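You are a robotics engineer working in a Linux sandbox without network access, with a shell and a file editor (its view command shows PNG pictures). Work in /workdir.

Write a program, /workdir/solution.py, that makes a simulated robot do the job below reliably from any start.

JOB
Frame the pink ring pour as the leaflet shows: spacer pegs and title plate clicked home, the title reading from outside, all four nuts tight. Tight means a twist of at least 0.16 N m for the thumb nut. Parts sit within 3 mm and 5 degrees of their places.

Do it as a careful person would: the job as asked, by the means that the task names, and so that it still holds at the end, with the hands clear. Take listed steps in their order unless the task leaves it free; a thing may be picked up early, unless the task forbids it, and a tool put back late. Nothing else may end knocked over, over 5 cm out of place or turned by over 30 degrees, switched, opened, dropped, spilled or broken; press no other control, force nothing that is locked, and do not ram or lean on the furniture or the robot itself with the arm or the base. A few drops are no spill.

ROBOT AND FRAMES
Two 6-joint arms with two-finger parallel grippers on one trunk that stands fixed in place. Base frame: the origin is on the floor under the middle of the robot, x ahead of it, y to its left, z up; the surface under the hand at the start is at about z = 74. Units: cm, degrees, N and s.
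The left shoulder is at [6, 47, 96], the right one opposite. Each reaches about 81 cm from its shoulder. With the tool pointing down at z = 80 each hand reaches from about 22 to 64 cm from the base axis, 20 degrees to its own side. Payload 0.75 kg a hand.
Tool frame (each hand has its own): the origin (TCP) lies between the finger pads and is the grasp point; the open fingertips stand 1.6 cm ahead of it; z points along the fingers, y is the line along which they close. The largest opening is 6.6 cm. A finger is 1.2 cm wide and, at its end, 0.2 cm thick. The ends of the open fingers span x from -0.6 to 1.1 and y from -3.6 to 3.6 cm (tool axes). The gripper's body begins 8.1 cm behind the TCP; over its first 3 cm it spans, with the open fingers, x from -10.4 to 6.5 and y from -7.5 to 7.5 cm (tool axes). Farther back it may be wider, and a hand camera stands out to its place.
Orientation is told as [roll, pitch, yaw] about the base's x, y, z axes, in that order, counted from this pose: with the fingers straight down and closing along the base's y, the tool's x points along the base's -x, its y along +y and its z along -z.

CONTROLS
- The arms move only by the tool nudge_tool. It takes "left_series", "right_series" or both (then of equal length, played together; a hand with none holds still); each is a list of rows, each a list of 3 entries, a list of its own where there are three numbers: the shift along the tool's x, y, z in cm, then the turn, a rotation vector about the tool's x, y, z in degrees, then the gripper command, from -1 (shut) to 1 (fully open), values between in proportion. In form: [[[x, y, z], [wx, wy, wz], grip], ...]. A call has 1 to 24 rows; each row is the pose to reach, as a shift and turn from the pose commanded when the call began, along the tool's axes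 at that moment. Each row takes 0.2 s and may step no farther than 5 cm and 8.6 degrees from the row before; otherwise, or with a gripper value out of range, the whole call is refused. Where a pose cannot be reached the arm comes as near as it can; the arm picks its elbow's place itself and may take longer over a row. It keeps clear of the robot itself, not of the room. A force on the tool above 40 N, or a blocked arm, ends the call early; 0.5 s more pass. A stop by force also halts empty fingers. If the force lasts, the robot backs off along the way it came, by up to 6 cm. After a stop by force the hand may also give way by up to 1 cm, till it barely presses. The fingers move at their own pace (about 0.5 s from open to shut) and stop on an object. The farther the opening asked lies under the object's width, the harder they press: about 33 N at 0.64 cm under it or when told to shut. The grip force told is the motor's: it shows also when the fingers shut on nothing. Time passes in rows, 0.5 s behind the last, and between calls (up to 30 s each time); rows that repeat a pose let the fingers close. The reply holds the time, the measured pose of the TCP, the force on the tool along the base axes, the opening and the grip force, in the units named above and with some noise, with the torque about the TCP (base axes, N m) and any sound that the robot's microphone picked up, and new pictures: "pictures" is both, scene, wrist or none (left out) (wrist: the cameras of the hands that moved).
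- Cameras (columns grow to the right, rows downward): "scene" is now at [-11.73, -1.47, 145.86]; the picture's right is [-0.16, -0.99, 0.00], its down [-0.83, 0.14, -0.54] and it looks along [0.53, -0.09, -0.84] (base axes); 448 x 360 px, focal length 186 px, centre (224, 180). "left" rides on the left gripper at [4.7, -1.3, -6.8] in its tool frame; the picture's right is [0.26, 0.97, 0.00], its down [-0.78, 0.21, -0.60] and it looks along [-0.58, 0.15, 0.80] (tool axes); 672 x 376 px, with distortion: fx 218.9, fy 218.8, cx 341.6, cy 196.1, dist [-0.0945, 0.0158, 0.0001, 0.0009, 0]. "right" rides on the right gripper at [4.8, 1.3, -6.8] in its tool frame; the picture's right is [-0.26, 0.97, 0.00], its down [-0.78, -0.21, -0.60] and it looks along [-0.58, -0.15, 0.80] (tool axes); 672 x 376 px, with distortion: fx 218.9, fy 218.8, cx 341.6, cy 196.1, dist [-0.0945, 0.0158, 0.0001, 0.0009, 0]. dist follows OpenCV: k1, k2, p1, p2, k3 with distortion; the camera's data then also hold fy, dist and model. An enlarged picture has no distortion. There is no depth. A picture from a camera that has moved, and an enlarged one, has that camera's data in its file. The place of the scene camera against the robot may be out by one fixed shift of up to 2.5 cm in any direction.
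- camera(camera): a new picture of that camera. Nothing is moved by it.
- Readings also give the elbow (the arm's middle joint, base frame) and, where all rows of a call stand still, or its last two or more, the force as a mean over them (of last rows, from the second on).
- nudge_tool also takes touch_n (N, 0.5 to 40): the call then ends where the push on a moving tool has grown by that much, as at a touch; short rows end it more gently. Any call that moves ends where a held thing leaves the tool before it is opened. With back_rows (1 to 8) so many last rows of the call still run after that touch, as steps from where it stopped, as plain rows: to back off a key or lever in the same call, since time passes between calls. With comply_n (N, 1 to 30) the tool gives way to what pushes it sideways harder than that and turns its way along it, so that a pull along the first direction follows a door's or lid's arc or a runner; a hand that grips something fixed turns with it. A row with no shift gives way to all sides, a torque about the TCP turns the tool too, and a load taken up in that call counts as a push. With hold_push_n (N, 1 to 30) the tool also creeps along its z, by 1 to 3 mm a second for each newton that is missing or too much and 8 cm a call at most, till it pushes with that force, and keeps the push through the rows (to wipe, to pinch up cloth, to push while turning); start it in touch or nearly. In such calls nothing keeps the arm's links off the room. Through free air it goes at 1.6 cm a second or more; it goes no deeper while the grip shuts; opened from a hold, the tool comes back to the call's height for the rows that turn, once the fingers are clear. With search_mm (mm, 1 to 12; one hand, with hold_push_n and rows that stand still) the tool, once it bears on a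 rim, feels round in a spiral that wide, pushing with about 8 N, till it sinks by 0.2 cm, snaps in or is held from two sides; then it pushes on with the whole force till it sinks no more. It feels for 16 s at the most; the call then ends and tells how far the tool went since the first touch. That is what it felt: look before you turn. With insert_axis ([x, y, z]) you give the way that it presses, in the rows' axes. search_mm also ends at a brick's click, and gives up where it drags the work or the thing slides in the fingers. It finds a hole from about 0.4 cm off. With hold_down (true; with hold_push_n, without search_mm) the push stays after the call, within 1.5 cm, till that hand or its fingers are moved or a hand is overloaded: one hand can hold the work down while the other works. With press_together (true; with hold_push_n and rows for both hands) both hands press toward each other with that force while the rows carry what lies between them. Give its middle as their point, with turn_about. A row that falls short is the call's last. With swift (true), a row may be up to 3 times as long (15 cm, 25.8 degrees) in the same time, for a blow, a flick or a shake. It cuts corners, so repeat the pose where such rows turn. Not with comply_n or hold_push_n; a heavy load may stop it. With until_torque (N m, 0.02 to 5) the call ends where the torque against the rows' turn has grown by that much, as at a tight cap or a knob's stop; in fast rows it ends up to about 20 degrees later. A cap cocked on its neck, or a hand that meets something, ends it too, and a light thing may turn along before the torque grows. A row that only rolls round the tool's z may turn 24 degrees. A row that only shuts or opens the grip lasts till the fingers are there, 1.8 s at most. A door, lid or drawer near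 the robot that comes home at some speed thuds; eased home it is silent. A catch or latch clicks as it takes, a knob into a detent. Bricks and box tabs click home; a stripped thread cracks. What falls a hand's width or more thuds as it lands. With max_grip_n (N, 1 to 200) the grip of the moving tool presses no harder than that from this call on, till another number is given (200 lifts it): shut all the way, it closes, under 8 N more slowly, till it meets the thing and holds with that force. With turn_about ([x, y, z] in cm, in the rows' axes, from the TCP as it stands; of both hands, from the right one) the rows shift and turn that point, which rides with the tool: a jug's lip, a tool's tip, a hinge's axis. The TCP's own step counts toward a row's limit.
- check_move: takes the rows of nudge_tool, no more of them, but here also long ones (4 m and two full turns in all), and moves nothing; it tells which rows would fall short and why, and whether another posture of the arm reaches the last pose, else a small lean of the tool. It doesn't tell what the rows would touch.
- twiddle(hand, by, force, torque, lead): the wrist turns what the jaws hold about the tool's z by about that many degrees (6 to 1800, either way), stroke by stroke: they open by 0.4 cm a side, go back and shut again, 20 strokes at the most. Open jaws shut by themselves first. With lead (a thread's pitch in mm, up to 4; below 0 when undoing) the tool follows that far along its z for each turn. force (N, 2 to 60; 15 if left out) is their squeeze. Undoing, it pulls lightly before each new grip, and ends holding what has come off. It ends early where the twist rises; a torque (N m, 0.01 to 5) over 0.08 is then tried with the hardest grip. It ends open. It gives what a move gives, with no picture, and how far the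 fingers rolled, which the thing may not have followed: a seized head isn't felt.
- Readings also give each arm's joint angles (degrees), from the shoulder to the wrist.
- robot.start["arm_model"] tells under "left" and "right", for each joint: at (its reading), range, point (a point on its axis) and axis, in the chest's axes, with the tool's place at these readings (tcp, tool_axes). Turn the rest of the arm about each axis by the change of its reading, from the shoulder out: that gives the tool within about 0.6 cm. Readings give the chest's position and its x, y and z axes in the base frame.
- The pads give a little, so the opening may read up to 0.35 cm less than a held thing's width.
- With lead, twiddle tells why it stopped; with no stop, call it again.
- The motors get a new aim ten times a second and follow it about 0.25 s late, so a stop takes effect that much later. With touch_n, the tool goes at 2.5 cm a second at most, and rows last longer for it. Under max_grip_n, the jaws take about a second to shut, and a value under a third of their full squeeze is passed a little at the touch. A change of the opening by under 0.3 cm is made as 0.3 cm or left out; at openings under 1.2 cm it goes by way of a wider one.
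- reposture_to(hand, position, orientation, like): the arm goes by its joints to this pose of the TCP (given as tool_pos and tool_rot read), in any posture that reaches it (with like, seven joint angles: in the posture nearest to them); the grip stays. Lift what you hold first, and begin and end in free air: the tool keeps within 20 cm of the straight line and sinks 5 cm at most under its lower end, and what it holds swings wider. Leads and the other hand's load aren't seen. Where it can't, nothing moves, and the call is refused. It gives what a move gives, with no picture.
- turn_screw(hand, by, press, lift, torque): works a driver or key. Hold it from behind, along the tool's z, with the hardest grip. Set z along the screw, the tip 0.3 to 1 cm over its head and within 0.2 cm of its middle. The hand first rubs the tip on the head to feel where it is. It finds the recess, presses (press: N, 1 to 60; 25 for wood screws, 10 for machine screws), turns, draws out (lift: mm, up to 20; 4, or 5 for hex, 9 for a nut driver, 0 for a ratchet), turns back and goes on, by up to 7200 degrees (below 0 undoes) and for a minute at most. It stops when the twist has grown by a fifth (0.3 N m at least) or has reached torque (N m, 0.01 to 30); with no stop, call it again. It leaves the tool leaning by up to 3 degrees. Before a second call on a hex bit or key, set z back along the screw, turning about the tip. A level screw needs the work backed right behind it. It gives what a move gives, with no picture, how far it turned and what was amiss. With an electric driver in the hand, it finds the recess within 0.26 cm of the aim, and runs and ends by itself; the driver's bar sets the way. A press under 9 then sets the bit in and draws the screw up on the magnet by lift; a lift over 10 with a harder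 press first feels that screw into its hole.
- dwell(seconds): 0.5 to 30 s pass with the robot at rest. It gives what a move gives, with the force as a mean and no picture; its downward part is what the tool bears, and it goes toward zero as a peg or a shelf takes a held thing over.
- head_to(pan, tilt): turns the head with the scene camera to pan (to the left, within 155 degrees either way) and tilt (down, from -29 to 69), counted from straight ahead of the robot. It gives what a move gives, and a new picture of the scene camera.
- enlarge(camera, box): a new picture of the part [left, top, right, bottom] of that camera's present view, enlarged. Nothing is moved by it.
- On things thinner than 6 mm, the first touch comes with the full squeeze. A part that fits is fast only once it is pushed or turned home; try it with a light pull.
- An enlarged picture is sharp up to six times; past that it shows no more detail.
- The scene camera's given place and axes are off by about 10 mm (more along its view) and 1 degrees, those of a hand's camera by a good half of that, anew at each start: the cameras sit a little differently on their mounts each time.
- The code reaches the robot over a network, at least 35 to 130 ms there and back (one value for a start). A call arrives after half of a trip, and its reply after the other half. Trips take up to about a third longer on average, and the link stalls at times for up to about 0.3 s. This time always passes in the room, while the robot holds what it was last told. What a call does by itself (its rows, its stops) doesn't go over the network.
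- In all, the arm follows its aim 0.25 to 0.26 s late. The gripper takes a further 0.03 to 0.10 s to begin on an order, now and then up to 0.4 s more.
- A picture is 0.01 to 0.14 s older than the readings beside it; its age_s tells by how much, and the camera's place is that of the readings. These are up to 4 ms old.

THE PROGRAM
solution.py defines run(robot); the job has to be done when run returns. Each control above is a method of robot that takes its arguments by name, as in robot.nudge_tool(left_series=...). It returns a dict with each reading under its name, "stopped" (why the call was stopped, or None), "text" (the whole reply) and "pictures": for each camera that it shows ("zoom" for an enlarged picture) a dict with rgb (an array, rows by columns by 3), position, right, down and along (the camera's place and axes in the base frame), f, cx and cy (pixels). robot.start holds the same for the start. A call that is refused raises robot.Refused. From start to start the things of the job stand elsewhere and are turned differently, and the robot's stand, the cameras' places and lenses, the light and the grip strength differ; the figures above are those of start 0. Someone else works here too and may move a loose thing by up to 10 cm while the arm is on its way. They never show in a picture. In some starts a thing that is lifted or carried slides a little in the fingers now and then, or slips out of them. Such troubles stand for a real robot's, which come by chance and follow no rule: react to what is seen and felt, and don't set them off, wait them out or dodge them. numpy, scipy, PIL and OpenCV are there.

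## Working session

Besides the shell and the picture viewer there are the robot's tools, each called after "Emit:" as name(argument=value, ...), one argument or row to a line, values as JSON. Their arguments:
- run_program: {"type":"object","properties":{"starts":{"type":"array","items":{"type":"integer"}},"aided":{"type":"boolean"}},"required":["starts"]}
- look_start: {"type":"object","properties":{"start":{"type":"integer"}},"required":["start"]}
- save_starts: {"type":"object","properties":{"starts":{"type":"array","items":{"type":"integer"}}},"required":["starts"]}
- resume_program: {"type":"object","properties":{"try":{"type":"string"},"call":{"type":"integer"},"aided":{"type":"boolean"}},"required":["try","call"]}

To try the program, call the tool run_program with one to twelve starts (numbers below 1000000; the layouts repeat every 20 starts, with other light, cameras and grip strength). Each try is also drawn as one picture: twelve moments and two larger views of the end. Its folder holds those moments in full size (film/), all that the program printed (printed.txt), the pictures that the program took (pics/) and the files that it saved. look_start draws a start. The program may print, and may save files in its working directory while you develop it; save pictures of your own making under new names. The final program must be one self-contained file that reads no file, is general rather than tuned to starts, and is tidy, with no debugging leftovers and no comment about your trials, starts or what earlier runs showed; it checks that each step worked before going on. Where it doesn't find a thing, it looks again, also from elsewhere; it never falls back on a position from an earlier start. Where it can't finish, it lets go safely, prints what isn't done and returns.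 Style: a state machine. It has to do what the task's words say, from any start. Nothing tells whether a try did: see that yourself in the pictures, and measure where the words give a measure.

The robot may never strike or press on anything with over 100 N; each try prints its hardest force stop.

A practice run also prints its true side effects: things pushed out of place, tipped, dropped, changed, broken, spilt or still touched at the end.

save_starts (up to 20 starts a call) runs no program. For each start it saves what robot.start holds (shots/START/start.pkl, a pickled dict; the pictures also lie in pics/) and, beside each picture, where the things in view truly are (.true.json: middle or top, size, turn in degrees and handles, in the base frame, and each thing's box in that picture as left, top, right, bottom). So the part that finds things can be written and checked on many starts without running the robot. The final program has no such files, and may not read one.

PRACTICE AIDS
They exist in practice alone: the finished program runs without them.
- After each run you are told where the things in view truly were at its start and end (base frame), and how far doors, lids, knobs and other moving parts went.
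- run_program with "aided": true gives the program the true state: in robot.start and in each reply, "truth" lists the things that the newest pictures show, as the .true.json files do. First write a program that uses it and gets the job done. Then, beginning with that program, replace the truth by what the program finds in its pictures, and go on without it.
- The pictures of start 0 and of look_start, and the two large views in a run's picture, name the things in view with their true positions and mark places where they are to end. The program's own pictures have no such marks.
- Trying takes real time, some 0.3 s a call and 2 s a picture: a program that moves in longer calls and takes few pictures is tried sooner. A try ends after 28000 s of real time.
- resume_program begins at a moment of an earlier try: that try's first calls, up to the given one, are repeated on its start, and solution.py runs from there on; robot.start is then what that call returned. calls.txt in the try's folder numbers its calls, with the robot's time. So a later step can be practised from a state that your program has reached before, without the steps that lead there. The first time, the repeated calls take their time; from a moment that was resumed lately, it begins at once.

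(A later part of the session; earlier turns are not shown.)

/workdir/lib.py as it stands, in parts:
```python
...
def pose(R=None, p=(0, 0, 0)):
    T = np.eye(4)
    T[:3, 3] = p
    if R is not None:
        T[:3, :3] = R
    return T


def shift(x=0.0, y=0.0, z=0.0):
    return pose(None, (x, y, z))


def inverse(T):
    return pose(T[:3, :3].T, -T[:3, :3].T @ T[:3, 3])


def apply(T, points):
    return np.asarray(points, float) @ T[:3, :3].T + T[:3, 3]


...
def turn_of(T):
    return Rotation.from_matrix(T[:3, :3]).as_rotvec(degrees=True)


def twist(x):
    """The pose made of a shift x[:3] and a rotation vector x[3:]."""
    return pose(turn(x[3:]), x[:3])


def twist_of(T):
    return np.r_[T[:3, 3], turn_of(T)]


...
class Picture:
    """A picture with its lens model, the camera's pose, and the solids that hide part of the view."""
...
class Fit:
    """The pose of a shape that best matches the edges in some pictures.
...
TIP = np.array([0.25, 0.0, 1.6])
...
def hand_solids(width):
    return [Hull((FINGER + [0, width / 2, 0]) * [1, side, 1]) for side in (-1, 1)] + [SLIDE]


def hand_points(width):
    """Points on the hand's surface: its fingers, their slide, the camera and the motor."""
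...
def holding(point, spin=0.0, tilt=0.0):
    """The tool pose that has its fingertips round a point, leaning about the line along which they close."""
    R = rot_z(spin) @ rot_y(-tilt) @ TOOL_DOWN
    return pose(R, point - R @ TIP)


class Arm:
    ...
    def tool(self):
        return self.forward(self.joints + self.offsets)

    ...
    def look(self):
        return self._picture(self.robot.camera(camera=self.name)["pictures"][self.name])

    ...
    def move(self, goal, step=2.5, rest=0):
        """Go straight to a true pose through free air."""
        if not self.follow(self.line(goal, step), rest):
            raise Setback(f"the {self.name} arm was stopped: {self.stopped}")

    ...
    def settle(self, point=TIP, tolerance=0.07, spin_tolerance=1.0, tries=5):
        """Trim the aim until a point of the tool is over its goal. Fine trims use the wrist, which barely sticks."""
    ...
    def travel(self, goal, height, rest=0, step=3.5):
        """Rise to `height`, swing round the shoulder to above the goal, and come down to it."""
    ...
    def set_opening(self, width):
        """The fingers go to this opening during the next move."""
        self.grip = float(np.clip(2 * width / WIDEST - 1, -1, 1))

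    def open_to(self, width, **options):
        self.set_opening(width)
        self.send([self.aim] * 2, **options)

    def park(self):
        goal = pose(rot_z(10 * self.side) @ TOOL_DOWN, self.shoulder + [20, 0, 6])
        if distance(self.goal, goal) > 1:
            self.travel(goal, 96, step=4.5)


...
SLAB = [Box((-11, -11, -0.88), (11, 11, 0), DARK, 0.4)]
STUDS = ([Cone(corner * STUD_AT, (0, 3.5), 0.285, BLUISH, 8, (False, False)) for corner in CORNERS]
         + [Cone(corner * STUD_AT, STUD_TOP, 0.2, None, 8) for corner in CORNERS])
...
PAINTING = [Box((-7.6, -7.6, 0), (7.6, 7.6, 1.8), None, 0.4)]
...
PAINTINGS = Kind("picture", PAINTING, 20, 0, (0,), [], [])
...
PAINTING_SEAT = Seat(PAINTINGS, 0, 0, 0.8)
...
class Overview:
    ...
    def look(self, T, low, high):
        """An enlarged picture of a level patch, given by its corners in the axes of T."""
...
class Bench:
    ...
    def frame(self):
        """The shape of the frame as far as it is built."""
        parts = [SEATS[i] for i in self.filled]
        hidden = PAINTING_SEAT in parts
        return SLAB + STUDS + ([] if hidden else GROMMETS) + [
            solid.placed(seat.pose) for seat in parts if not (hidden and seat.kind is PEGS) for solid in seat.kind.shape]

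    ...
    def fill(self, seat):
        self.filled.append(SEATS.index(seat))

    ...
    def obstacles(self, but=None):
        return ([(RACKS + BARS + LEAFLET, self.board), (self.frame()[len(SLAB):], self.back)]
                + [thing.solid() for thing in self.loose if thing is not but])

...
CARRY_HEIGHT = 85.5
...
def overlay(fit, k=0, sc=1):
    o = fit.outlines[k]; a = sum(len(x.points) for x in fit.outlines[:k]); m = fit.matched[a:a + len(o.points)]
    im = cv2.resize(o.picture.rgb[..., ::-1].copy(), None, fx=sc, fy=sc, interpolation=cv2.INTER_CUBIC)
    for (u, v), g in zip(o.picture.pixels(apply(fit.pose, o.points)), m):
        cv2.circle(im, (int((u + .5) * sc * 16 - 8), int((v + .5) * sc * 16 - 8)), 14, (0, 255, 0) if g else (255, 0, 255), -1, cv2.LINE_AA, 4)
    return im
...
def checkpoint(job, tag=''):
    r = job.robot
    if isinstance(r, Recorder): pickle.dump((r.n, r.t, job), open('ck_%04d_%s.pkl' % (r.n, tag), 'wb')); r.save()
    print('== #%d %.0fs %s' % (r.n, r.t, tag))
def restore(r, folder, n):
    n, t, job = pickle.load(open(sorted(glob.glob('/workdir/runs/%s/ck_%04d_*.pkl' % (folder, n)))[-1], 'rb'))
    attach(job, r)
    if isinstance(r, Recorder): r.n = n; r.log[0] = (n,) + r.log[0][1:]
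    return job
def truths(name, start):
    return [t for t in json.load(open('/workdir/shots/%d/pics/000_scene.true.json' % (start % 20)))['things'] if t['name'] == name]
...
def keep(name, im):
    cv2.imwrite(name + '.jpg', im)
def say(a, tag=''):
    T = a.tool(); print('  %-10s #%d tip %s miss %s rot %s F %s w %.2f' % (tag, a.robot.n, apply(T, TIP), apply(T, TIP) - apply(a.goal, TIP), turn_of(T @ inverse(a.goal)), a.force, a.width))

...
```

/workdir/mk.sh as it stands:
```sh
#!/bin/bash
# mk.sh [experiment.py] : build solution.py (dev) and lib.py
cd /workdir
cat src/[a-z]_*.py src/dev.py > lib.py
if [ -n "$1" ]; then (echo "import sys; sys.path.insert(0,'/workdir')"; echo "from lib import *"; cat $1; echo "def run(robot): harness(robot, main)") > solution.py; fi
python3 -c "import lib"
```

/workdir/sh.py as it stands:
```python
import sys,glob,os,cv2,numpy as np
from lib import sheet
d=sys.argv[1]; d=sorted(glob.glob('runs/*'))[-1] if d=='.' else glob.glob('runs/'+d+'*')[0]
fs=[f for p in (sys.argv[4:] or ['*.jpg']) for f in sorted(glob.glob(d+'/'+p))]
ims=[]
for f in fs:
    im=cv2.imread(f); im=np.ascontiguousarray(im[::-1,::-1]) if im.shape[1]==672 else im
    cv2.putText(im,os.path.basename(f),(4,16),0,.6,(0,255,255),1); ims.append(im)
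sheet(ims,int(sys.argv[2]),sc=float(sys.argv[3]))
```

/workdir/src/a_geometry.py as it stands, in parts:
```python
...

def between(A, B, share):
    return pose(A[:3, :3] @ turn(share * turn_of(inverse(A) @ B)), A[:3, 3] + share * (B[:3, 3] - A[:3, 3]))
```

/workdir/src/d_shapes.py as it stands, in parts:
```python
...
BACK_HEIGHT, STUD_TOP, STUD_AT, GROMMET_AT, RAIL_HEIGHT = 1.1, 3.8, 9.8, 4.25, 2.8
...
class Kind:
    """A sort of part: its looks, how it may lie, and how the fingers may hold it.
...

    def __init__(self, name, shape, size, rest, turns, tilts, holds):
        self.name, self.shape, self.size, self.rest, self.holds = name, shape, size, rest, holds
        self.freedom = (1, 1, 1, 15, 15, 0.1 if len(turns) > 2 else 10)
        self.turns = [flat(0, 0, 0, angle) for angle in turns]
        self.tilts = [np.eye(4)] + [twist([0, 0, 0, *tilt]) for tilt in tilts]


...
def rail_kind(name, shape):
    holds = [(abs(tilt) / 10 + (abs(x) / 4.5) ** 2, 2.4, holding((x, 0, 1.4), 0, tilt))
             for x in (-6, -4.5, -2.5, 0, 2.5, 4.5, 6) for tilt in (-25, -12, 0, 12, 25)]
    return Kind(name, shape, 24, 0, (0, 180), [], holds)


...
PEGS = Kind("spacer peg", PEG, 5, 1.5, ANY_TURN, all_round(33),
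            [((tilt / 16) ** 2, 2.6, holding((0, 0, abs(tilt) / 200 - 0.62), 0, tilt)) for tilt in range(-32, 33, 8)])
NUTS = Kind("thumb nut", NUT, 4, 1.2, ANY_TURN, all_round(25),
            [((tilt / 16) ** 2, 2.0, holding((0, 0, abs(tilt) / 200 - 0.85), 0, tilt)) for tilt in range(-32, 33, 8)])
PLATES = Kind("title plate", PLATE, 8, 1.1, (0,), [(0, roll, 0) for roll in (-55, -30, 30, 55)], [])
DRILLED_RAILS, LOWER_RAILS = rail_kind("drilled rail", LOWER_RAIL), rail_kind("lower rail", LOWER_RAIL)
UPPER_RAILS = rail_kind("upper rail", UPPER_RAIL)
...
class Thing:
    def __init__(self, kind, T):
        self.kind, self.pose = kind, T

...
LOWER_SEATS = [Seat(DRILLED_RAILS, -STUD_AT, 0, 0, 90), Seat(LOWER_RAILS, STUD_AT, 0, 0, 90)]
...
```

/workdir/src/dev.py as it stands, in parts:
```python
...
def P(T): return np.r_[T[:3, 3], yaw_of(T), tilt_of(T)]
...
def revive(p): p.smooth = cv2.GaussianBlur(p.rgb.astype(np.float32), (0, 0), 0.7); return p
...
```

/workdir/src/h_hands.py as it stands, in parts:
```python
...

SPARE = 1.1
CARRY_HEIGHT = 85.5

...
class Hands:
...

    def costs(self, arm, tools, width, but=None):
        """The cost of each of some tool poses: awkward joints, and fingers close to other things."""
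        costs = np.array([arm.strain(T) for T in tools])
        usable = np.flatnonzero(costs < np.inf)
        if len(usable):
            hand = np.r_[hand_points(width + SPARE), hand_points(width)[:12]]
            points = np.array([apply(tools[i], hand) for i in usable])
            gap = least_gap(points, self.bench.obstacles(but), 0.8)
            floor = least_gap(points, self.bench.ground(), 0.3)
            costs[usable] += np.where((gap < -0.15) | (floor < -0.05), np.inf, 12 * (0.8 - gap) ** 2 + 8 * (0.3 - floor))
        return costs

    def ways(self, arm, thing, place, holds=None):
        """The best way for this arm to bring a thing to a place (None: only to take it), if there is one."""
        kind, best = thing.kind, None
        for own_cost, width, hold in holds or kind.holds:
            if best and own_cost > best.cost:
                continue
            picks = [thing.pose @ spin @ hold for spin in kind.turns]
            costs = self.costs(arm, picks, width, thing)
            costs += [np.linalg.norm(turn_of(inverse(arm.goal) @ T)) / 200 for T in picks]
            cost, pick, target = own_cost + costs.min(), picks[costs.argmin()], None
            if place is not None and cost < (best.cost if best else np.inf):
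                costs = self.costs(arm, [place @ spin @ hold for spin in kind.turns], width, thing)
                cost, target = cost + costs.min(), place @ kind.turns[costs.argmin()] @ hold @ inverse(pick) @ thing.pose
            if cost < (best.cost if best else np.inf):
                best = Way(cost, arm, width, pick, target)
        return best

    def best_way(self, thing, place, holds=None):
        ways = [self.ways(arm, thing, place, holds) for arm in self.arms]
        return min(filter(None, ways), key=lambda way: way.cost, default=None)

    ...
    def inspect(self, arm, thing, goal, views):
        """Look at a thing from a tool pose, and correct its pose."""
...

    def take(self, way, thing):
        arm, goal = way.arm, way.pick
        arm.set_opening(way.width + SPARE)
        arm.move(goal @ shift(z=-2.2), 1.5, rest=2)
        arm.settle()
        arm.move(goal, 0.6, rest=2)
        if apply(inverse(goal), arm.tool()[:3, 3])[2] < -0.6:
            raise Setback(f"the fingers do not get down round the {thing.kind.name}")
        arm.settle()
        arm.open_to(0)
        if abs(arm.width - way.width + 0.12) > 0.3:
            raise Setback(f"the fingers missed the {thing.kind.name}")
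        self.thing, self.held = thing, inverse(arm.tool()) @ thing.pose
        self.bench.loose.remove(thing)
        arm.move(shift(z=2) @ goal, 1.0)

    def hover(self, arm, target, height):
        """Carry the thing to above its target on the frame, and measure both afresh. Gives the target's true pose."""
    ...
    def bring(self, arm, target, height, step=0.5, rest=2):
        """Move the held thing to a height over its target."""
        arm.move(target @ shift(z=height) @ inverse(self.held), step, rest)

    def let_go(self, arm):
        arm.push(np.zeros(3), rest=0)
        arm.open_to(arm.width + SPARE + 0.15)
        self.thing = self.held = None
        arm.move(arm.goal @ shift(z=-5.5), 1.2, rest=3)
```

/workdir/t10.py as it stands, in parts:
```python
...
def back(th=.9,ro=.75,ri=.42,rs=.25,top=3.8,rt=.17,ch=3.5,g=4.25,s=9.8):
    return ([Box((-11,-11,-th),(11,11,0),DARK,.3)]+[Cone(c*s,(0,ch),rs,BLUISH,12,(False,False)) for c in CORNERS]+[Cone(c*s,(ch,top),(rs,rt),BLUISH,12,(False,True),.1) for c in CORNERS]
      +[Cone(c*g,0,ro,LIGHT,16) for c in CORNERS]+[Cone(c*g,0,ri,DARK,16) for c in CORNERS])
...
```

View /workdir/v/a.png

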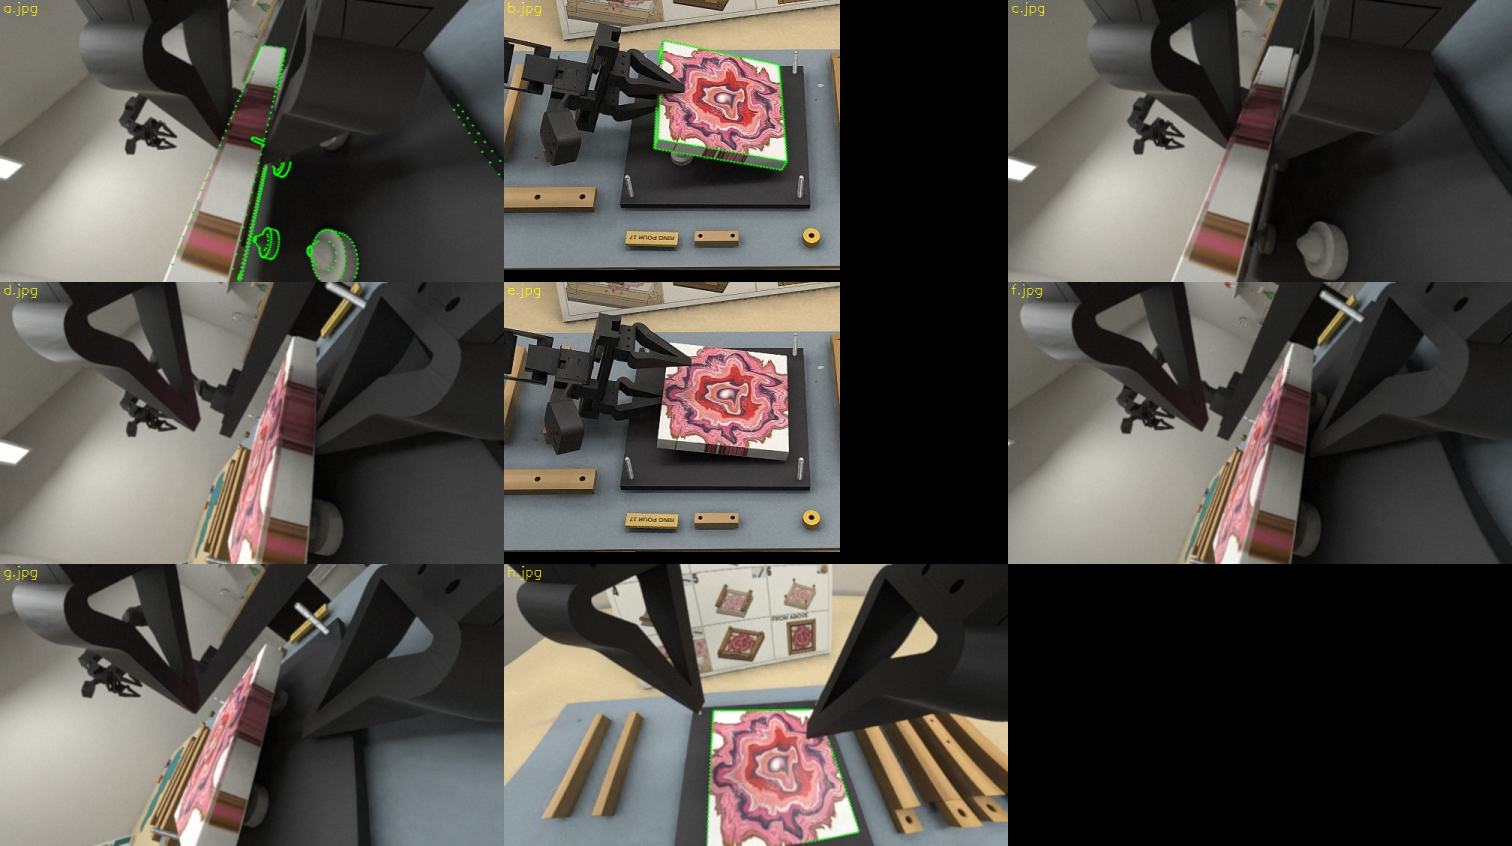

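```bash
cd /workdir; cat > x1.py <<'E'
def edgewise(y,z,pitch,flip,width=6.6):
    c,s=np.cos(np.radians(pitch)),np.sin(np.radians(pitch))
    Z=np.array([0,-c,-s]); Y=flip*np.array([0,-s,c]); R=np.stack([np.cross(Y,Z),Y,Z],1)
    return pose(R,np.array([0,y,z])-R@(TIP-[0,flip*width/2,0]))
def main(robot):
    job=restore(robot,'025_start8',199); b,h,a=job.bench,job.hands,job.left
    held,flip=job.held,job.flip
    ov=lambda:job.overview.look(b.board,(-14,-14),(16,24))
    def tilted(t,z): return shift(0,-5.45,.8+z)@twist([0,0,0,t,0,0])@shift(0,5.55,0)
    def meas(tag,guess):
        o=ov(); o.blockers=[(hand_solids(a.width),a.tool())]
        f2=Fit([o],PAINTING,guess,(1,1,.5,4,1,3),(12,8,5,3,2)); g2=Fit([o],SLAB+STUDS,b.back,(1,1,.05,.3,.3,2),others=[(PAINTING,f2.pose)])
        rel=inverse(g2.pose)@f2.pose; print(tag,'pivot',apply(rel,(0,-5.55,0)),turn_of(rel),f2.quality,g2.quality); keep(tag,overlay(f2)); return f2.pose
    w=a.look(); f=Fit([w],PAINTING,w.tool@held,(1,1,1,5,3,3),(12,8,5,3,2))
    g=Fit([w],b.frame(),b.back,(1,1,1,1,1,1),others=[(PAINTING,f.pose)]); 
    held=inverse(w.tool)@f.pose; G=meas('a',f.pose)
    t=twist_of(inverse(b.back)@a.tool()@held)[3]
    a.move(b.back@tilted(t,1.6)@inverse(held),1,rest=2); a.settle(apply(held,(0,-4.25,0)),spin_tolerance=9); say(a,'hover2'); G=meas('b',a.tool()@held)
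    a.move(b.back@tilted(t,0)@inverse(held),0.3,rest=2); say(a,'down'); G=meas('c',a.tool()@held)
    d=apply(b.back@tilted(12,0),(0,5.5,.9))-apply(b.back@tilted(t,0),(0,5.5,.9)); print(d)
    a.move(shift(*d)@a.goal,0.3,rest=2); say(a,'flatter'); G=meas('d',b.back@tilted(14,0))
    checkpoint(job,'low')
    for wd in(2.4,3.2,4.2,5.4,6.6): a.open_to(wd); say(a,'open')
    G=meas('e',b.back@tilted(5,0))
    print(apply(inverse(b.back)@a.tool(),TIP-[0,flip*3.3,0]))
    a.move(b.back@edgewise(6.2,0.5,23,flip),0.3,rest=2); say(a,'low'); G=meas('f',b.back@tilted(2,0))
    a.move(b.back@edgewise(7.2,0.4,26,flip),0.4,rest=0); a.move(b.back@edgewise(8.6,0.5,33,flip),0.4,rest=2); say(a,'out'); keep('g',a.look().rgb[...,::-1])
    a.move(b.back@edgewise(9.6,7,33,flip),1.5,rest=1)
    a.travel(b.back@holding((0,2,14),-20),CARRY_HEIGHT,rest=3)
    w=a.look(); goal=b.back@PAINTING_SEAT.pose
    f=Fit([w],PAINTING,goal,(1,1,1,3,3,3),(12,8,5,3,2)); g=Fit([w],SLAB+STUDS,b.back,(1,1,1,1,1,1),others=[(PAINTING,f.pose)]); print('placed',twist_of(inverse(g.pose@PAINTING_SEAT.pose)@f.pose),f.quality,g.quality); keep('h',overlay(f))
    b.loose=[t for t in b.loose if t.kind is not PAINTINGS]; b.fill(PAINTING_SEAT); a.park(); meas('i',goal)
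    checkpoint(job,'painting')
E
./mk.sh x1.py
```

```text
(no output)
```

Emit:
resume_program(
  try="025_start8",
  call=199,
)

```text
start 8: the program ran to its end; ended at 322 s after 26 calls; force stops 0; side effects: none; picture: runs/026_start8/film.png
truly, at the start (base frame, cm): frame back middle [46.8, 4.0, 77.0], turned -90.0 degrees; pink ring pour middle [49.7, 27.5, 77.9], turned -90.0 degrees; drilled rail middle [48.8, -23.2, 76.0], turned -180.0 degrees; plain rail middle [48.8, -12.0, 76.0], turned -180.0 degrees; plain rail middle [48.8, -17.6, 76.0], turned -180.0 degrees; plain rail middle [48.8, -28.8, 76.0], turned -180.0 degrees; spacer peg middle [38.8, 40.3, 75.9], turned 105.0 degrees; spacer peg middle [29.3, 35.3, 75.9], turned -41.0 degrees; spacer peg middle [33.0, 42.8, 75.3], turned 115.0 degrees; spacer peg middle [32.2, 28.5, 75.9], turned -66.0 degrees; thumb nut middle [31.4, -6.6, 75.2], turned -82.0 degrees; thumb nut middle [40.1, -35.0, 74.9], turned 0.0 degrees; thumb nut middle [30.7, -34.9, 74.9], turned 126.0 degrees; thumb nut middle [29.5, -26.8, 75.2], turned 148.0 degrees; title plate middle [31.3, 11.2, 75.1], turned 88.0 degrees; framing work board middle [45.0, 4.0, 75.5], turned -90.0 degrees
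truly, at the end (base frame, cm): frame back middle [46.6, 4.2, 77.0], turned -91.0 degrees; pink ring pour middle [46.6, 4.2, 77.5], turned -91.0 degrees; drilled rail middle [48.8, -23.2, 76.0], turned -180.0 degrees; plain rail middle [48.8, -12.0, 76.0], turned -180.0 degrees; plain rail middle [48.8, -17.6, 76.0], turned -180.0 degrees; plain rail middle [48.8, -28.8, 76.0], turned -180.0 degrees; thumb nut middle [31.4, -6.6, 75.2], turned -82.0 degrees; thumb nut middle [30.7, -35.0, 74.9], turned 126.0 degrees; thumb nut middle [29.5, -26.8, 75.2], turned 148.0 degrees; title plate middle [31.3, 11.2, 75.1], turned 88.0 degrees
```

```bash
cd /workdir; cat $(ls -d runs/* | tail -1)/out.txt; python3 sh.py . 3 0.75
```

```text
a pivot [ 0.32 -5.42  2.23] [19.13 -0.25  2.6 ] 0.9952380952380953 0.9561128526645768
  hover2     #203 tip [46.72  7.87 82.39] miss [-0.06  0.06  0.  ] rot [-0.69 -0.42  0.17] F [ 0.9 -2.6 -0.4] w 1.73
b pivot [ 0.24 -5.48  2.47] [18.54 -0.46  2.61] 0.995260663507109 0.9625
  down       #205 tip [46.81  7.83 81.04] miss [0.04 0.02 0.26] rot [-0.84 -0.54  0.09] F [-4.8  1.5  2. ] w 1.73
c pivot [ 0.34 -5.53  1.1 ] [18.35 -0.59  2.51] 0.9952830188679245 0.9525222551928784
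[ 0.    0.51 -1.37]
  flatter    #207 tip [46.74  7.89 80.35] miss [-0.04 -0.43  0.93] rot [-1.5  -0.98 -0.32] F [-4.2  1.   5. ] w 1.73
d pivot [ 0.17 -5.6   0.69] [16.79 -0.9   1.88] 0.9952830188679245 0.9428571428571428
== #208 297s low
  open       #209 tip [46.96  8.33 79.79] miss [0.18 0.02 0.37] rot [-1.1  -0.58  0.01] F [-4.2  1.4  3. ] w 2.44
  open       #210 tip [47.03  8.33 79.83] miss [0.25 0.01 0.41] rot [-1.28 -1.09  0.1 ] F [-1.6 -0.6  1.2] w 3.24
  open       #211 tip [46.95  8.35 79.76] miss [0.17 0.04 0.34] rot [-0.99 -1.08 -0.18] F [-4.1  1.1  2.1] w 4.26
  open       #212 tip [46.99  8.35 79.78] miss [0.21 0.03 0.36] rot [-1.18 -1.09  0.01] F [-0.9  0.9  1.5] w 5.36
  open       #213 tip [47.09  8.34 79.81] miss [0.31 0.02 0.39] rot [-1.28 -1.09  0.2 ] F [-0.4  0.6  1.4] w 6.55
e pivot [-0.   -5.64  0.84] [ 2.59 -0.79  0.1 ] 1.0 0.9485714285714286
[0.38 5.6  1.03]
  low        #215 tip [46.78  8.7  79.39] miss [-0.02  0.01  0.2 ] rot [-1.12 -0.53 -0.3 ] F [ 0.  -0.3 -4.6] w 6.55
f pivot [ 0.02 -5.55  0.82] [ 1.09 -0.85  0.19] 1.0 0.9572649572649573
  out        #218 tip [46.61 10.86 79.13] miss [-0.19  0.27  0.21] rot [-0.83  0.11 -0.  ] F [ 4.7 -1.9 -3.7] w 6.55
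placed [ 0.    0.01  0.07 -0.23 -0.46  0.08] 1.0 1.0
i pivot [ 0.01 -5.54  0.85] [-0.36 -0.42  0.03] 1.0 0.9453681710213777
== #225 322s painting
```

```bash
cd /workdir; python3 - <<'E'
from lib import *
for s in range(20):
    f=truths('frame back',s)[0]; c=np.array(f['centre'])
    r=lambda t:(np.array(t['centre'])-c)[:2].round(1).tolist()
    p=truths('title plate',s)
    rails=sorted([(round(r(t)[1]),'D' if n=='drilled rail' else 'U' if t['tilt']>90 else 'L') for n in('drilled rail','plain rail') for t in truths(n,s)],reverse=True)
    print(s,c[:2],f['yaw'],''.join(k for _,k in rails),'plate',[(r(t),t['yaw'],t['tilt']) for t in p],'nuts',[(*r(t),t['tilt']) for t in truths('thumb nut',s)])
E
cat t9.py | head -60; ls v
```

```text
0 [ 46.8 -11. ] -90.0 LUUD plate [([-15.8, -7.4], 66.0, 0)] nuts [(-18.0, -21.0, 0), (-17.9, -14.2, 0), (-12.8, -38.7, 25), (-16.6, -38.6, 27)]
1 [45.8 10.3] -90.0 LUDU plate [([-15.4, -7.4], -15.0, 0)] nuts [(-17.8, -13.9, 0), (-9.7, -40.5, 0), (-13.6, -24.0, 0), (-15.0, -31.8, 0)]
2 [46.8 -6. ] -90.0 LUDU plate [([-16.2, 4.3], -98.0, 46)] nuts [(-16.8, -14.0, 0), (-0.7, -39.3, 0), (-15.1, -7.2, 0), (-15.8, -39.3, 0)]
3 [46.8 -6. ] -90.0 LUDU plate [([-16.3, -3.3], 102.0, 47)] nuts [(-17.8, -28.2, 0), (-13.4, -26.2, 0), (-15.2, -8.8, 0), (-5.2, -39.2, 0)]
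4 [ 51.1 -10.6] -90.0 LUDU plate [([-16.0, 2.2], -31.0, 0)] nuts [(-17.1, -31.9, 0), (-15.4, -11.9, 0), (0.2, -37.2, 0), (-5.1, -39.7, 0)]
5 [51.8  4. ] -90.0 LUDU plate [([-9.9, 20.7], -5.0, 0)] nuts [(-16.2, 13.9, 0), (-17.0, -15.2, 0), (9.8, -36.5, 0), (-15.9, -8.7, 0)]
6 [51.3 -8.1] -90.0 LUDU plate [([-17.5, 8.1], 97.0, 0)] nuts [(-13.6, -5.7, 0), (-1.0, -41.5, 0), (-16.0, -10.9, 0), (-5.7, -41.5, 0)]
7 [46.8 -6. ] -90.0 LUDU plate [([-14.8, -22.9], -153.0, 0)] nuts [(-14.5, -6.6, 0), (-14.6, -31.8, 0), (-5.7, -39.0, 20), (-16.7, -36.4, 0)]
8 [46.8  4. ] -90.0 LUDU plate [([-15.5, 7.2], 88.0, 0)] nuts [(-15.4, -10.6, 0), (-6.7, -39.0, 19), (-16.1, -38.9, 20), (-17.3, -30.8, 0)]
9 [46.8 -6. ] -90.0 LUDU plate [([-11.2, 13.5], -176.0, 41)] nuts [(-11.7, -17.8, 0), (-13.6, -11.2, 0), (-17.0, -23.0, 0)]
10 [ 46.8 -11. ] -90.0 LUDU plate [([-15.4, -8.9], -99.0, 0)] nuts [(-17.4, 9.7, 0), (-17.6, -31.9, 0), (-15.4, 4.4, 0), (-11.8, -33.1, 0)]
11 [46.8  4. ] -90.0 LUDU plate [([-15.1, 8.0], 52.0, 0)] nuts [(-17.2, -16.0, 0), (-17.2, -25.9, 0), (-13.0, -24.5, 0), (-16.9, -35.0, 0)]
12 [46.  3.] -91.0 LUDU plate [([-18.2, 0.7], 91.0, 0)] nuts [(-17.8, -21.6, 0), (-12.7, -38.4, 30), (-17.8, -29.6, 0), (-14.0, -20.9, 0)]
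13 [ 46.8 -11. ] -90.0 LUDU plate [([-15.8, 11.5], 71.0, 0)] nuts [(-15.9, -13.0, 0), (-12.1, -36.7, 0), (-17.5, -3.5, 0), (-17.5, -28.8, 0)]
14 [46.8  4. ] -90.0 LUDU plate [([-14.2, -1.2], 82.0, 57)] nuts [(-16.2, -17.1, 0), (-17.8, -20.9, 0), (7.2, -39.3, 0), (-10.7, -36.9, 0)]
15 [51.8  4. ] -90.0 LUDU plate [([-16.1, 3.5], -63.0, 13)] nuts [(-17.8, -12.7, 0), (-13.0, -21.2, 0)]
16 [46.8 -6. ] -90.0 LUDU plate [([-14.9, 17.0], -88.0, 0)] nuts [(-15.9, -15.8, 0), (-8.9, -39.3, 0), (-15.1, 4.4, 0), (-11.7, -17.8, 0)]
17 [46.8 -6. ] -90.0 LUDU plate [([-16.6, 16.1], -134.0, 0)] nuts [(-18.1, -17.3, 0), (-14.3, -5.5, 0), (-13.7, 5.4, 0)]
18 [51.8  9. ] -90.0 LUDU plate [([-16.7, 2.4], -118.0, 41)] nuts [(-13.3, -17.8, 0), (-14.6, -5.8, 0), (-9.9, -36.7, 0)]
19 [46.8  4. ] -90.0 LUDU plate [([-17.7, -7.9], -78.0, 0)] nuts [(-17.4, -29.5, 0), (-9.7, -39.0, 20), (-17.5, -37.2, 0), (-15.3, -21.5, 0)]
from lib import *
D=[]
for f in ['014_start10','014_start2','013_start4','013_start18']:
    r=Replay('runs/'+f)
    for name in('left','right'):
        a=Arm(r,name); aim=None; seq=[]
        for n,c,k,e in r.log:
            if c=='reposture_to' and k['hand']==name:
                aim=pose(Rotation.from_euler('xyz',k['orientation'],degrees=True).as_matrix()@TOOL_DOWN,k['position'])
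            if c=='nudge_tool' and name+'_series' in k:
                if 'out of reach' in e['text']: break
                rows=k[name+'_series']; Ts=[aim@twist(np.r_[x[0],x[1]]) for x in rows]; aim=Ts[-1]; a._read(e)
                seq.append((np.array([a.backward(T) for T in Ts]),a.joints,len(rows)>2 and np.allclose(np.r_[rows[-1][0],rows[-1][1]],np.r_[rows[-3][0],rows[-3][1]],atol=1e-3),len(rows)==3))
        D.append((a,seq))
def feats(a,q):
    elbow,wrist,fore,roll,R=a._chain(q); ld=lambda v,ax:np.cross(v,-UP)@ax/30; p=fore[:,1]; h=10*R[:,2]; x=5*R[:,0]
    return [[1],[1,ld(elbow-a.shoulder,p),ld(wrist-elbow,p),ld(h,p)],[1,ld(wrist-elbow,p),ld(h,p)],[1,ld(h,a.side*fore[:,2]),ld(x,a.side*fore[:,2])],[1,ld(h,roll[:,1]),ld(x,roll[:,1])],[1,ld(x,a.side*R[:,2])]]
for j in range(6):
    best=[]
    for f in np.arange(0,1,.05):
        A=[];y=[];sm=[];G=[]
        for g,(a,seq) in enumerate(D):
            s=seq[0][0][0,j]
            for Q,q,rest,small in seq:
                for c in Q[:,j]: s=np.clip(s,c-f,c+f)
                if rest: A.append(feats(a,q)[j]); y.append(q[j]-s); sm.append(small); G.append(g)
        A=np.array(A);y=np.array(y);sm=np.array(sm);G=np.array(G); c=np.linalg.lstsq(A,y,rcond=None)[0]; e=y-A@c
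        dd=np.diff(e)[sm[1:]]
        best.append((e[~sm].std(),dd.std(),f,c,np.array([e[G==g].mean() for g in range(len(D))])))
    print(j,'long: %.2f (%.2f) f=%.2f'%min(best)[:3],min(best)[3],min(best)[4],'| small steps: (%.2f) %.2f f=%.2f'%min(best,key=lambda b:b[1])[:3])
a.png
```

```bash
cd /workdir; python3 - <<'E'
import re
p='src/d_shapes.py'; s=open(p).read()
s=s.replace('''    def __init__(self, name, shape, size, rest, turns, tilts, holds):
        self.name, self.shape, self.size, self.rest, self.holds = name, shape, size, rest, holds
''','''    def __init__(self, name, shape, size, rest, turns, tilts, holds, spare=1.1):
        self.name, self.shape, self.size, self.rest, self.holds, self.spare = name, shape, size, rest, holds, spare
''')
s=s.replace("holding((x, 0, 1.4), 0, tilt))","holding((x, 0, 1.85), 0, tilt))").replace("return Kind(name, shape, 24, 0, (0, 180), [], holds)","return Kind(name, shape, 24, 0, (0, 180), [], holds, 0.8)")
open(p,'w').write(s)
p='src/h_hands.py'; s=open(p).read()
s=s.replace("SPARE = 1.1\n","")
s=s.replace('''    def costs(self, arm, tools, width, but=None):''','''    def costs(self, arm, tools, width, thing):''')
s=s.replace("hand_points(width + SPARE)","hand_points(width + thing.kind.spare)").replace("self.bench.obstacles(but), 0.8)","self.bench.obstacles(thing), thing.kind.spare - 0.3)")
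s=s.replace("12 * (0.8 - gap) ** 2 + 8 * (0.3 - floor))","12 * (thing.kind.spare - 0.3 - gap) ** 2 + 8 * (0.3 - floor))")
s=s.replace("arm.set_opening(way.width + SPARE)","arm.set_opening(way.width + thing.kind.spare)")
s=s.replace("arm.open_to(arm.width + SPARE + 0.15)","arm.open_to(arm.width + self.thing.kind.spare + 0.1)")
s=s.replace('''    def take(self, way, thing):''','''    def fetch(self, thing, place, holds=None):
        """Take a thing so that it can be brought to a place. Gives the way, or None if no hand can do both."""
        way, views = self.best_way(thing, place, holds), []
        for looks in range(3):
            if way is None:
                break
            self.inspect(way.arm, thing, way.pick @ shift(z=-6), views)
            before, way = way, self.best_way(thing, place, holds)
            if way and way.arm is before.arm and (looks == 2 or angle_between(before.pick, way.pick) < 20):
                self.take(way, thing)
                return way
        return None

    def take(self, way, thing):''')
s=s.replace("np.linalg.norm(turn_of(inverse(arm.goal) @ T)) / 200","angle_between(arm.goal, T) / 200")
open(p,'w').write(s)
p='src/a_geometry.py'; s=open(p).read()
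s=s.replace('''def between(A''','''def angle_between(A, B):
    return np.degrees(np.arccos(np.clip(((A[:3, :3] * B[:3, :3]).sum() - 1) / 2, -1, 1)))


def between(A''')
open(p,'w').write(s)
E
cat >> src/dev.py <<'E'
KINDS={k.name:k for k in (PEGS,NUTS,PLATES,DRILLED_RAILS,LOWER_RAILS,UPPER_RAILS,PAINTINGS)}
def kind_named(n): return KINDS[n]
Kind.__reduce__=lambda k:(kind_named,(k.name,))
Picture.__getstate__=lambda p:{k:v for k,v in p.__dict__.items() if k!='smooth'}
def _set(p,d): p.__dict__.update(d); revive(p)
Picture.__setstate__=_set
E
grep -c "^KINDS" src/dev.py
cat > x1.py <<'E'
def rail(job,seat,tag):
    b,h=job.bench,job.hands
    thing=min([t for t in b.loose if t.kind is seat.kind],key=lambda t:-t.pose[1,3])
    way=h.fetch(thing,b.back@seat.pose); a=way.arm; print('way',way.cost,a.name,twist_of(inverse(thing.pose)@way.pick@shift(*TIP)),h.fit.quality); keep(tag+'a',overlay(h.fit)); say(a,'taken')
    top=STUD_TOP-seat.kind.shape[1].low[2]
    h0=h.held; S=h.hover(a,way.target,top+.8); print('inhand',twist_of(inverse(h0)@h.held),h.fit.quality,b.fit.quality,'frame',twist_of(inverse(b.back)@b.seen_back)); keep(tag+'b',overlay(h.fit)); keep(tag+'c',overlay(b.fit))
    def ends(S,T): return apply(inverse(S)@T,[(-9.8,0,0),(9.8,0,0)]).ravel()
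    def head():
        o=job.overview.look(b.back,(-13,-13),(16,13)); o.blockers=[(hand_solids(a.width),a.tool())]
        f=Fit([o],thing.kind.shape,a.tool()@h.held,(1,1,.1,1,1,3),(12,8,5,3,2)); g=Fit([o],b.frame(),b.back,(1,1,.05,.3,.3,2),others=[(thing.kind.shape,f.pose)])
        print('   head',ends(g.pose@inverse(b.back)@way.target,f.pose),f.quality,g.quality); return f
    def wrist():
        w=a.look(); f=Fit([w],thing.kind.shape,w.tool@h.held,(.3,.3,.3,5,5,3),(8,5,3,2)); g=Fit([w],b.frame(),b.back,(1,1,.1,.3,.3,2),others=[(thing.kind.shape,f.pose)])
        print('   wrist',ends(g.pose@inverse(b.back)@way.target,f.pose),f.quality,g.quality,'arm',ends(S,a.tool()@h.held)); return f
    h.bring(a,S,top+.45); a.settle(apply(h.held,(0,0,0)),0.05,0.25); say(a,'settled'); wrist(); keep(tag+'d',overlay(head()))
    checkpoint(job,tag+'hover')
    h.bring(a,S,top-1.0,.25); say(a,'engaged'); wrist()
    h.bring(a,S,-.2,.4); say(a,'down'); keep(tag+'e',overlay(wrist()))
    h.let_go(a); b.fill(seat)
    w=a.look(); f=Fit([w],thing.kind.shape,S,(.3,.3,.3,3,3,3)); print('seated',ends(S,f.pose),f.quality); keep(tag+'f',overlay(f))
    checkpoint(job,tag)
def main(robot):
    job=restore(robot,'026_start8',225); b,h=job.bench,job.hands
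    print([(t.kind.name,P(t.pose)) for t in b.loose])
    rail(job,LOWER_SEATS[0],'r1')
E
./mk.sh x1.py; grep -n "KINDS=" src/dev.py
```

```text
2
112:KINDS={k.name:k for k in (PEGS,NUTS,PLATES,DRILLED_RAILS,LOWER_RAILS,UPPER_RAILS,PAINTINGS)}
118:KINDS={k.name:k for k in (PEGS,NUTS,PLATES,DRILLED_RAILS,LOWER_RAILS,UPPER_RAILS,PAINTINGS)}
```

Emit:
resume_program(
  try="026_start8",
  call=225,
)

```text
start 8: the program ran to its end; ended at 359 s after 29 calls; force stops 0; side effects: none; picture: runs/027_start8/film.png
truly, at the start (base frame, cm): frame back middle [46.8, 4.0, 77.0], turned -90.0 degrees; pink ring pour middle [49.7, 27.5, 77.9], turned -90.0 degrees; drilled rail middle [48.8, -23.2, 76.0], turned -180.0 degrees; plain rail middle [48.8, -12.0, 76.0], turned -180.0 degrees; plain rail middle [48.8, -17.6, 76.0], turned -180.0 degrees; plain rail middle [48.8, -28.8, 76.0], turned -180.0 degrees; spacer peg middle [38.8, 40.3, 75.9], turned 105.0 degrees; spacer peg middle [29.3, 35.3, 75.9], turned -41.0 degrees; spacer peg middle [33.0, 42.8, 75.3], turned 115.0 degrees; spacer peg middle [32.2, 28.5, 75.9], turned -66.0 degrees; thumb nut middle [31.4, -6.6, 75.2], turned -82.0 degrees; thumb nut middle [40.1, -35.0, 74.9], turned 0.0 degrees; thumb nut middle [30.7, -34.9, 74.9], turned 126.0 degrees; thumb nut middle [29.5, -26.8, 75.2], turned 148.0 degrees; title plate middle [31.3, 11.2, 75.1], turned 88.0 degrees; framing work board middle [45.0, 4.0, 75.5], turned -90.0 degrees
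truly, at the end (base frame, cm): frame back middle [46.6, 4.2, 77.0], turned -91.0 degrees; pink ring pour middle [46.6, 4.2, 77.5], turned -91.0 degrees; drilled rail middle [36.8, 4.3, 77.1], turned -91.0 degrees; plain rail middle [48.8, -12.0, 76.0], turned -180.0 degrees; plain rail middle [48.8, -17.6, 76.0], turned -180.0 degrees; plain rail middle [48.8, -28.8, 76.0], turned -180.0 degrees; spacer peg middle [50.9, 8.4, 76.3], turned 166.0 degrees; spacer peg middle [42.4, 0.0, 76.3], turned 79.0 degrees; spacer peg middle [42.5, 8.5, 76.3], turned 100.0 degrees; spacer peg middle [50.9, -0.1, 76.4], turned -157.0 degrees; title plate middle [31.3, 11.2, 75.1], turned 88.0 degrees; framing work board middle [45.0, 4.0, 75.5], turned -90.0 degrees; leaflet middle [77.2, 7.5, 87.3], turned -80.0 degrees
```

```bash
cd /workdir; cat $(ls -d runs/* | tail -1)/out.txt; python3 sh.py . 3 0.75
```

```text
[('upper rail', array([ 48.78, -29.12,  74.47,  -0.13,   0.49])), ('upper rail', array([ 48.78, -17.89,  74.48,  -0.16,   0.1 ])), ('drilled rail', array([ 48.79, -23.49,  74.49,  -0.12,   0.3 ])), ('lower rail', array([ 48.83, -12.28,  74.47,  -0.12,   0.13])), ('thumb nut', array([ 30.09, -34.58,  75.75,  -0.2 ,   0.  ])), ('thumb nut', array([ 39.29, -34.61,  75.75,  -0.2 ,   0.  ])), ('thumb nut', array([31.38, -6.78, 75.75, -0.2 ,  0.  ])), ('thumb nut', array([ 29.31, -26.78,  75.75,  -0.2 ,   0.  ])), ('title plate', array([31.04, 11.02, 75.65, 87.58,  0.  ]))]
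way 3.339449307107695 right [ -2.5    0.     1.85   0.   180.     0.  ] 0.8680555555555556
  taken      #240 tip [ 46.37 -23.54  78.01] miss [ 0.23  0.11 -0.1 ] rot [ 0.1  -0.42 -0.06] F [ 0.2  0.3 -4.4] w 2.37
inhand [-0.07  0.15  0.15  2.8   0.84  0.36] 0.9152542372881356 0.936046511627907 frame [ 0.    0.    0.13  0.42 -0.11  0.  ]
  settled    #244 tip [36.85  1.55 81.61] miss [ 0.01 -0.04  0.11] rot [ 0.2  -0.03 -0.24] F [ 7.3 10.9 -3. ] w 2.37
   wrist [-9.54  0.18  4.27 10.06  0.02  4.71] 0.9166666666666666 0.8670520231213873 arm [-9.83  0.02  4.34  9.77 -0.07  4.4 ]
   head [-9.53  0.16  4.25 10.06 -0.02  4.61] 0.8875502008032129 0.6272727272727273
== #246 349s r1hover
  engaged    #247 tip [36.74  1.52 80.37] miss [-0.09 -0.07  0.32] rot [ 0.21  0.18 -0.27] F [-3.5 -7.4  0.9] w 2.37
   wrist [-9.63  0.26  3.29  9.97  0.07  2.94] 0.9137931034482759 0.8402777777777778 arm [-9.86  0.13  3.09  9.74  0.04  3.16]
  down       #249 tip [36.8   1.68 77.55] miss [-0.05  0.06  0.5 ] rot [ 0.33  0.21 -0.17] F [ 0.7 -1.5  1.9] w 2.37
   wrist [-9.46  0.23  0.47 10.13  0.05  0.26] 1.0 0.9626168224299065 arm [-9.73  0.07  0.26  9.87  0.01  0.37]
seated [-9.76  0.04  0.05  9.84 -0.09 -0.07] 0.9453125
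== #254 359s r1
```

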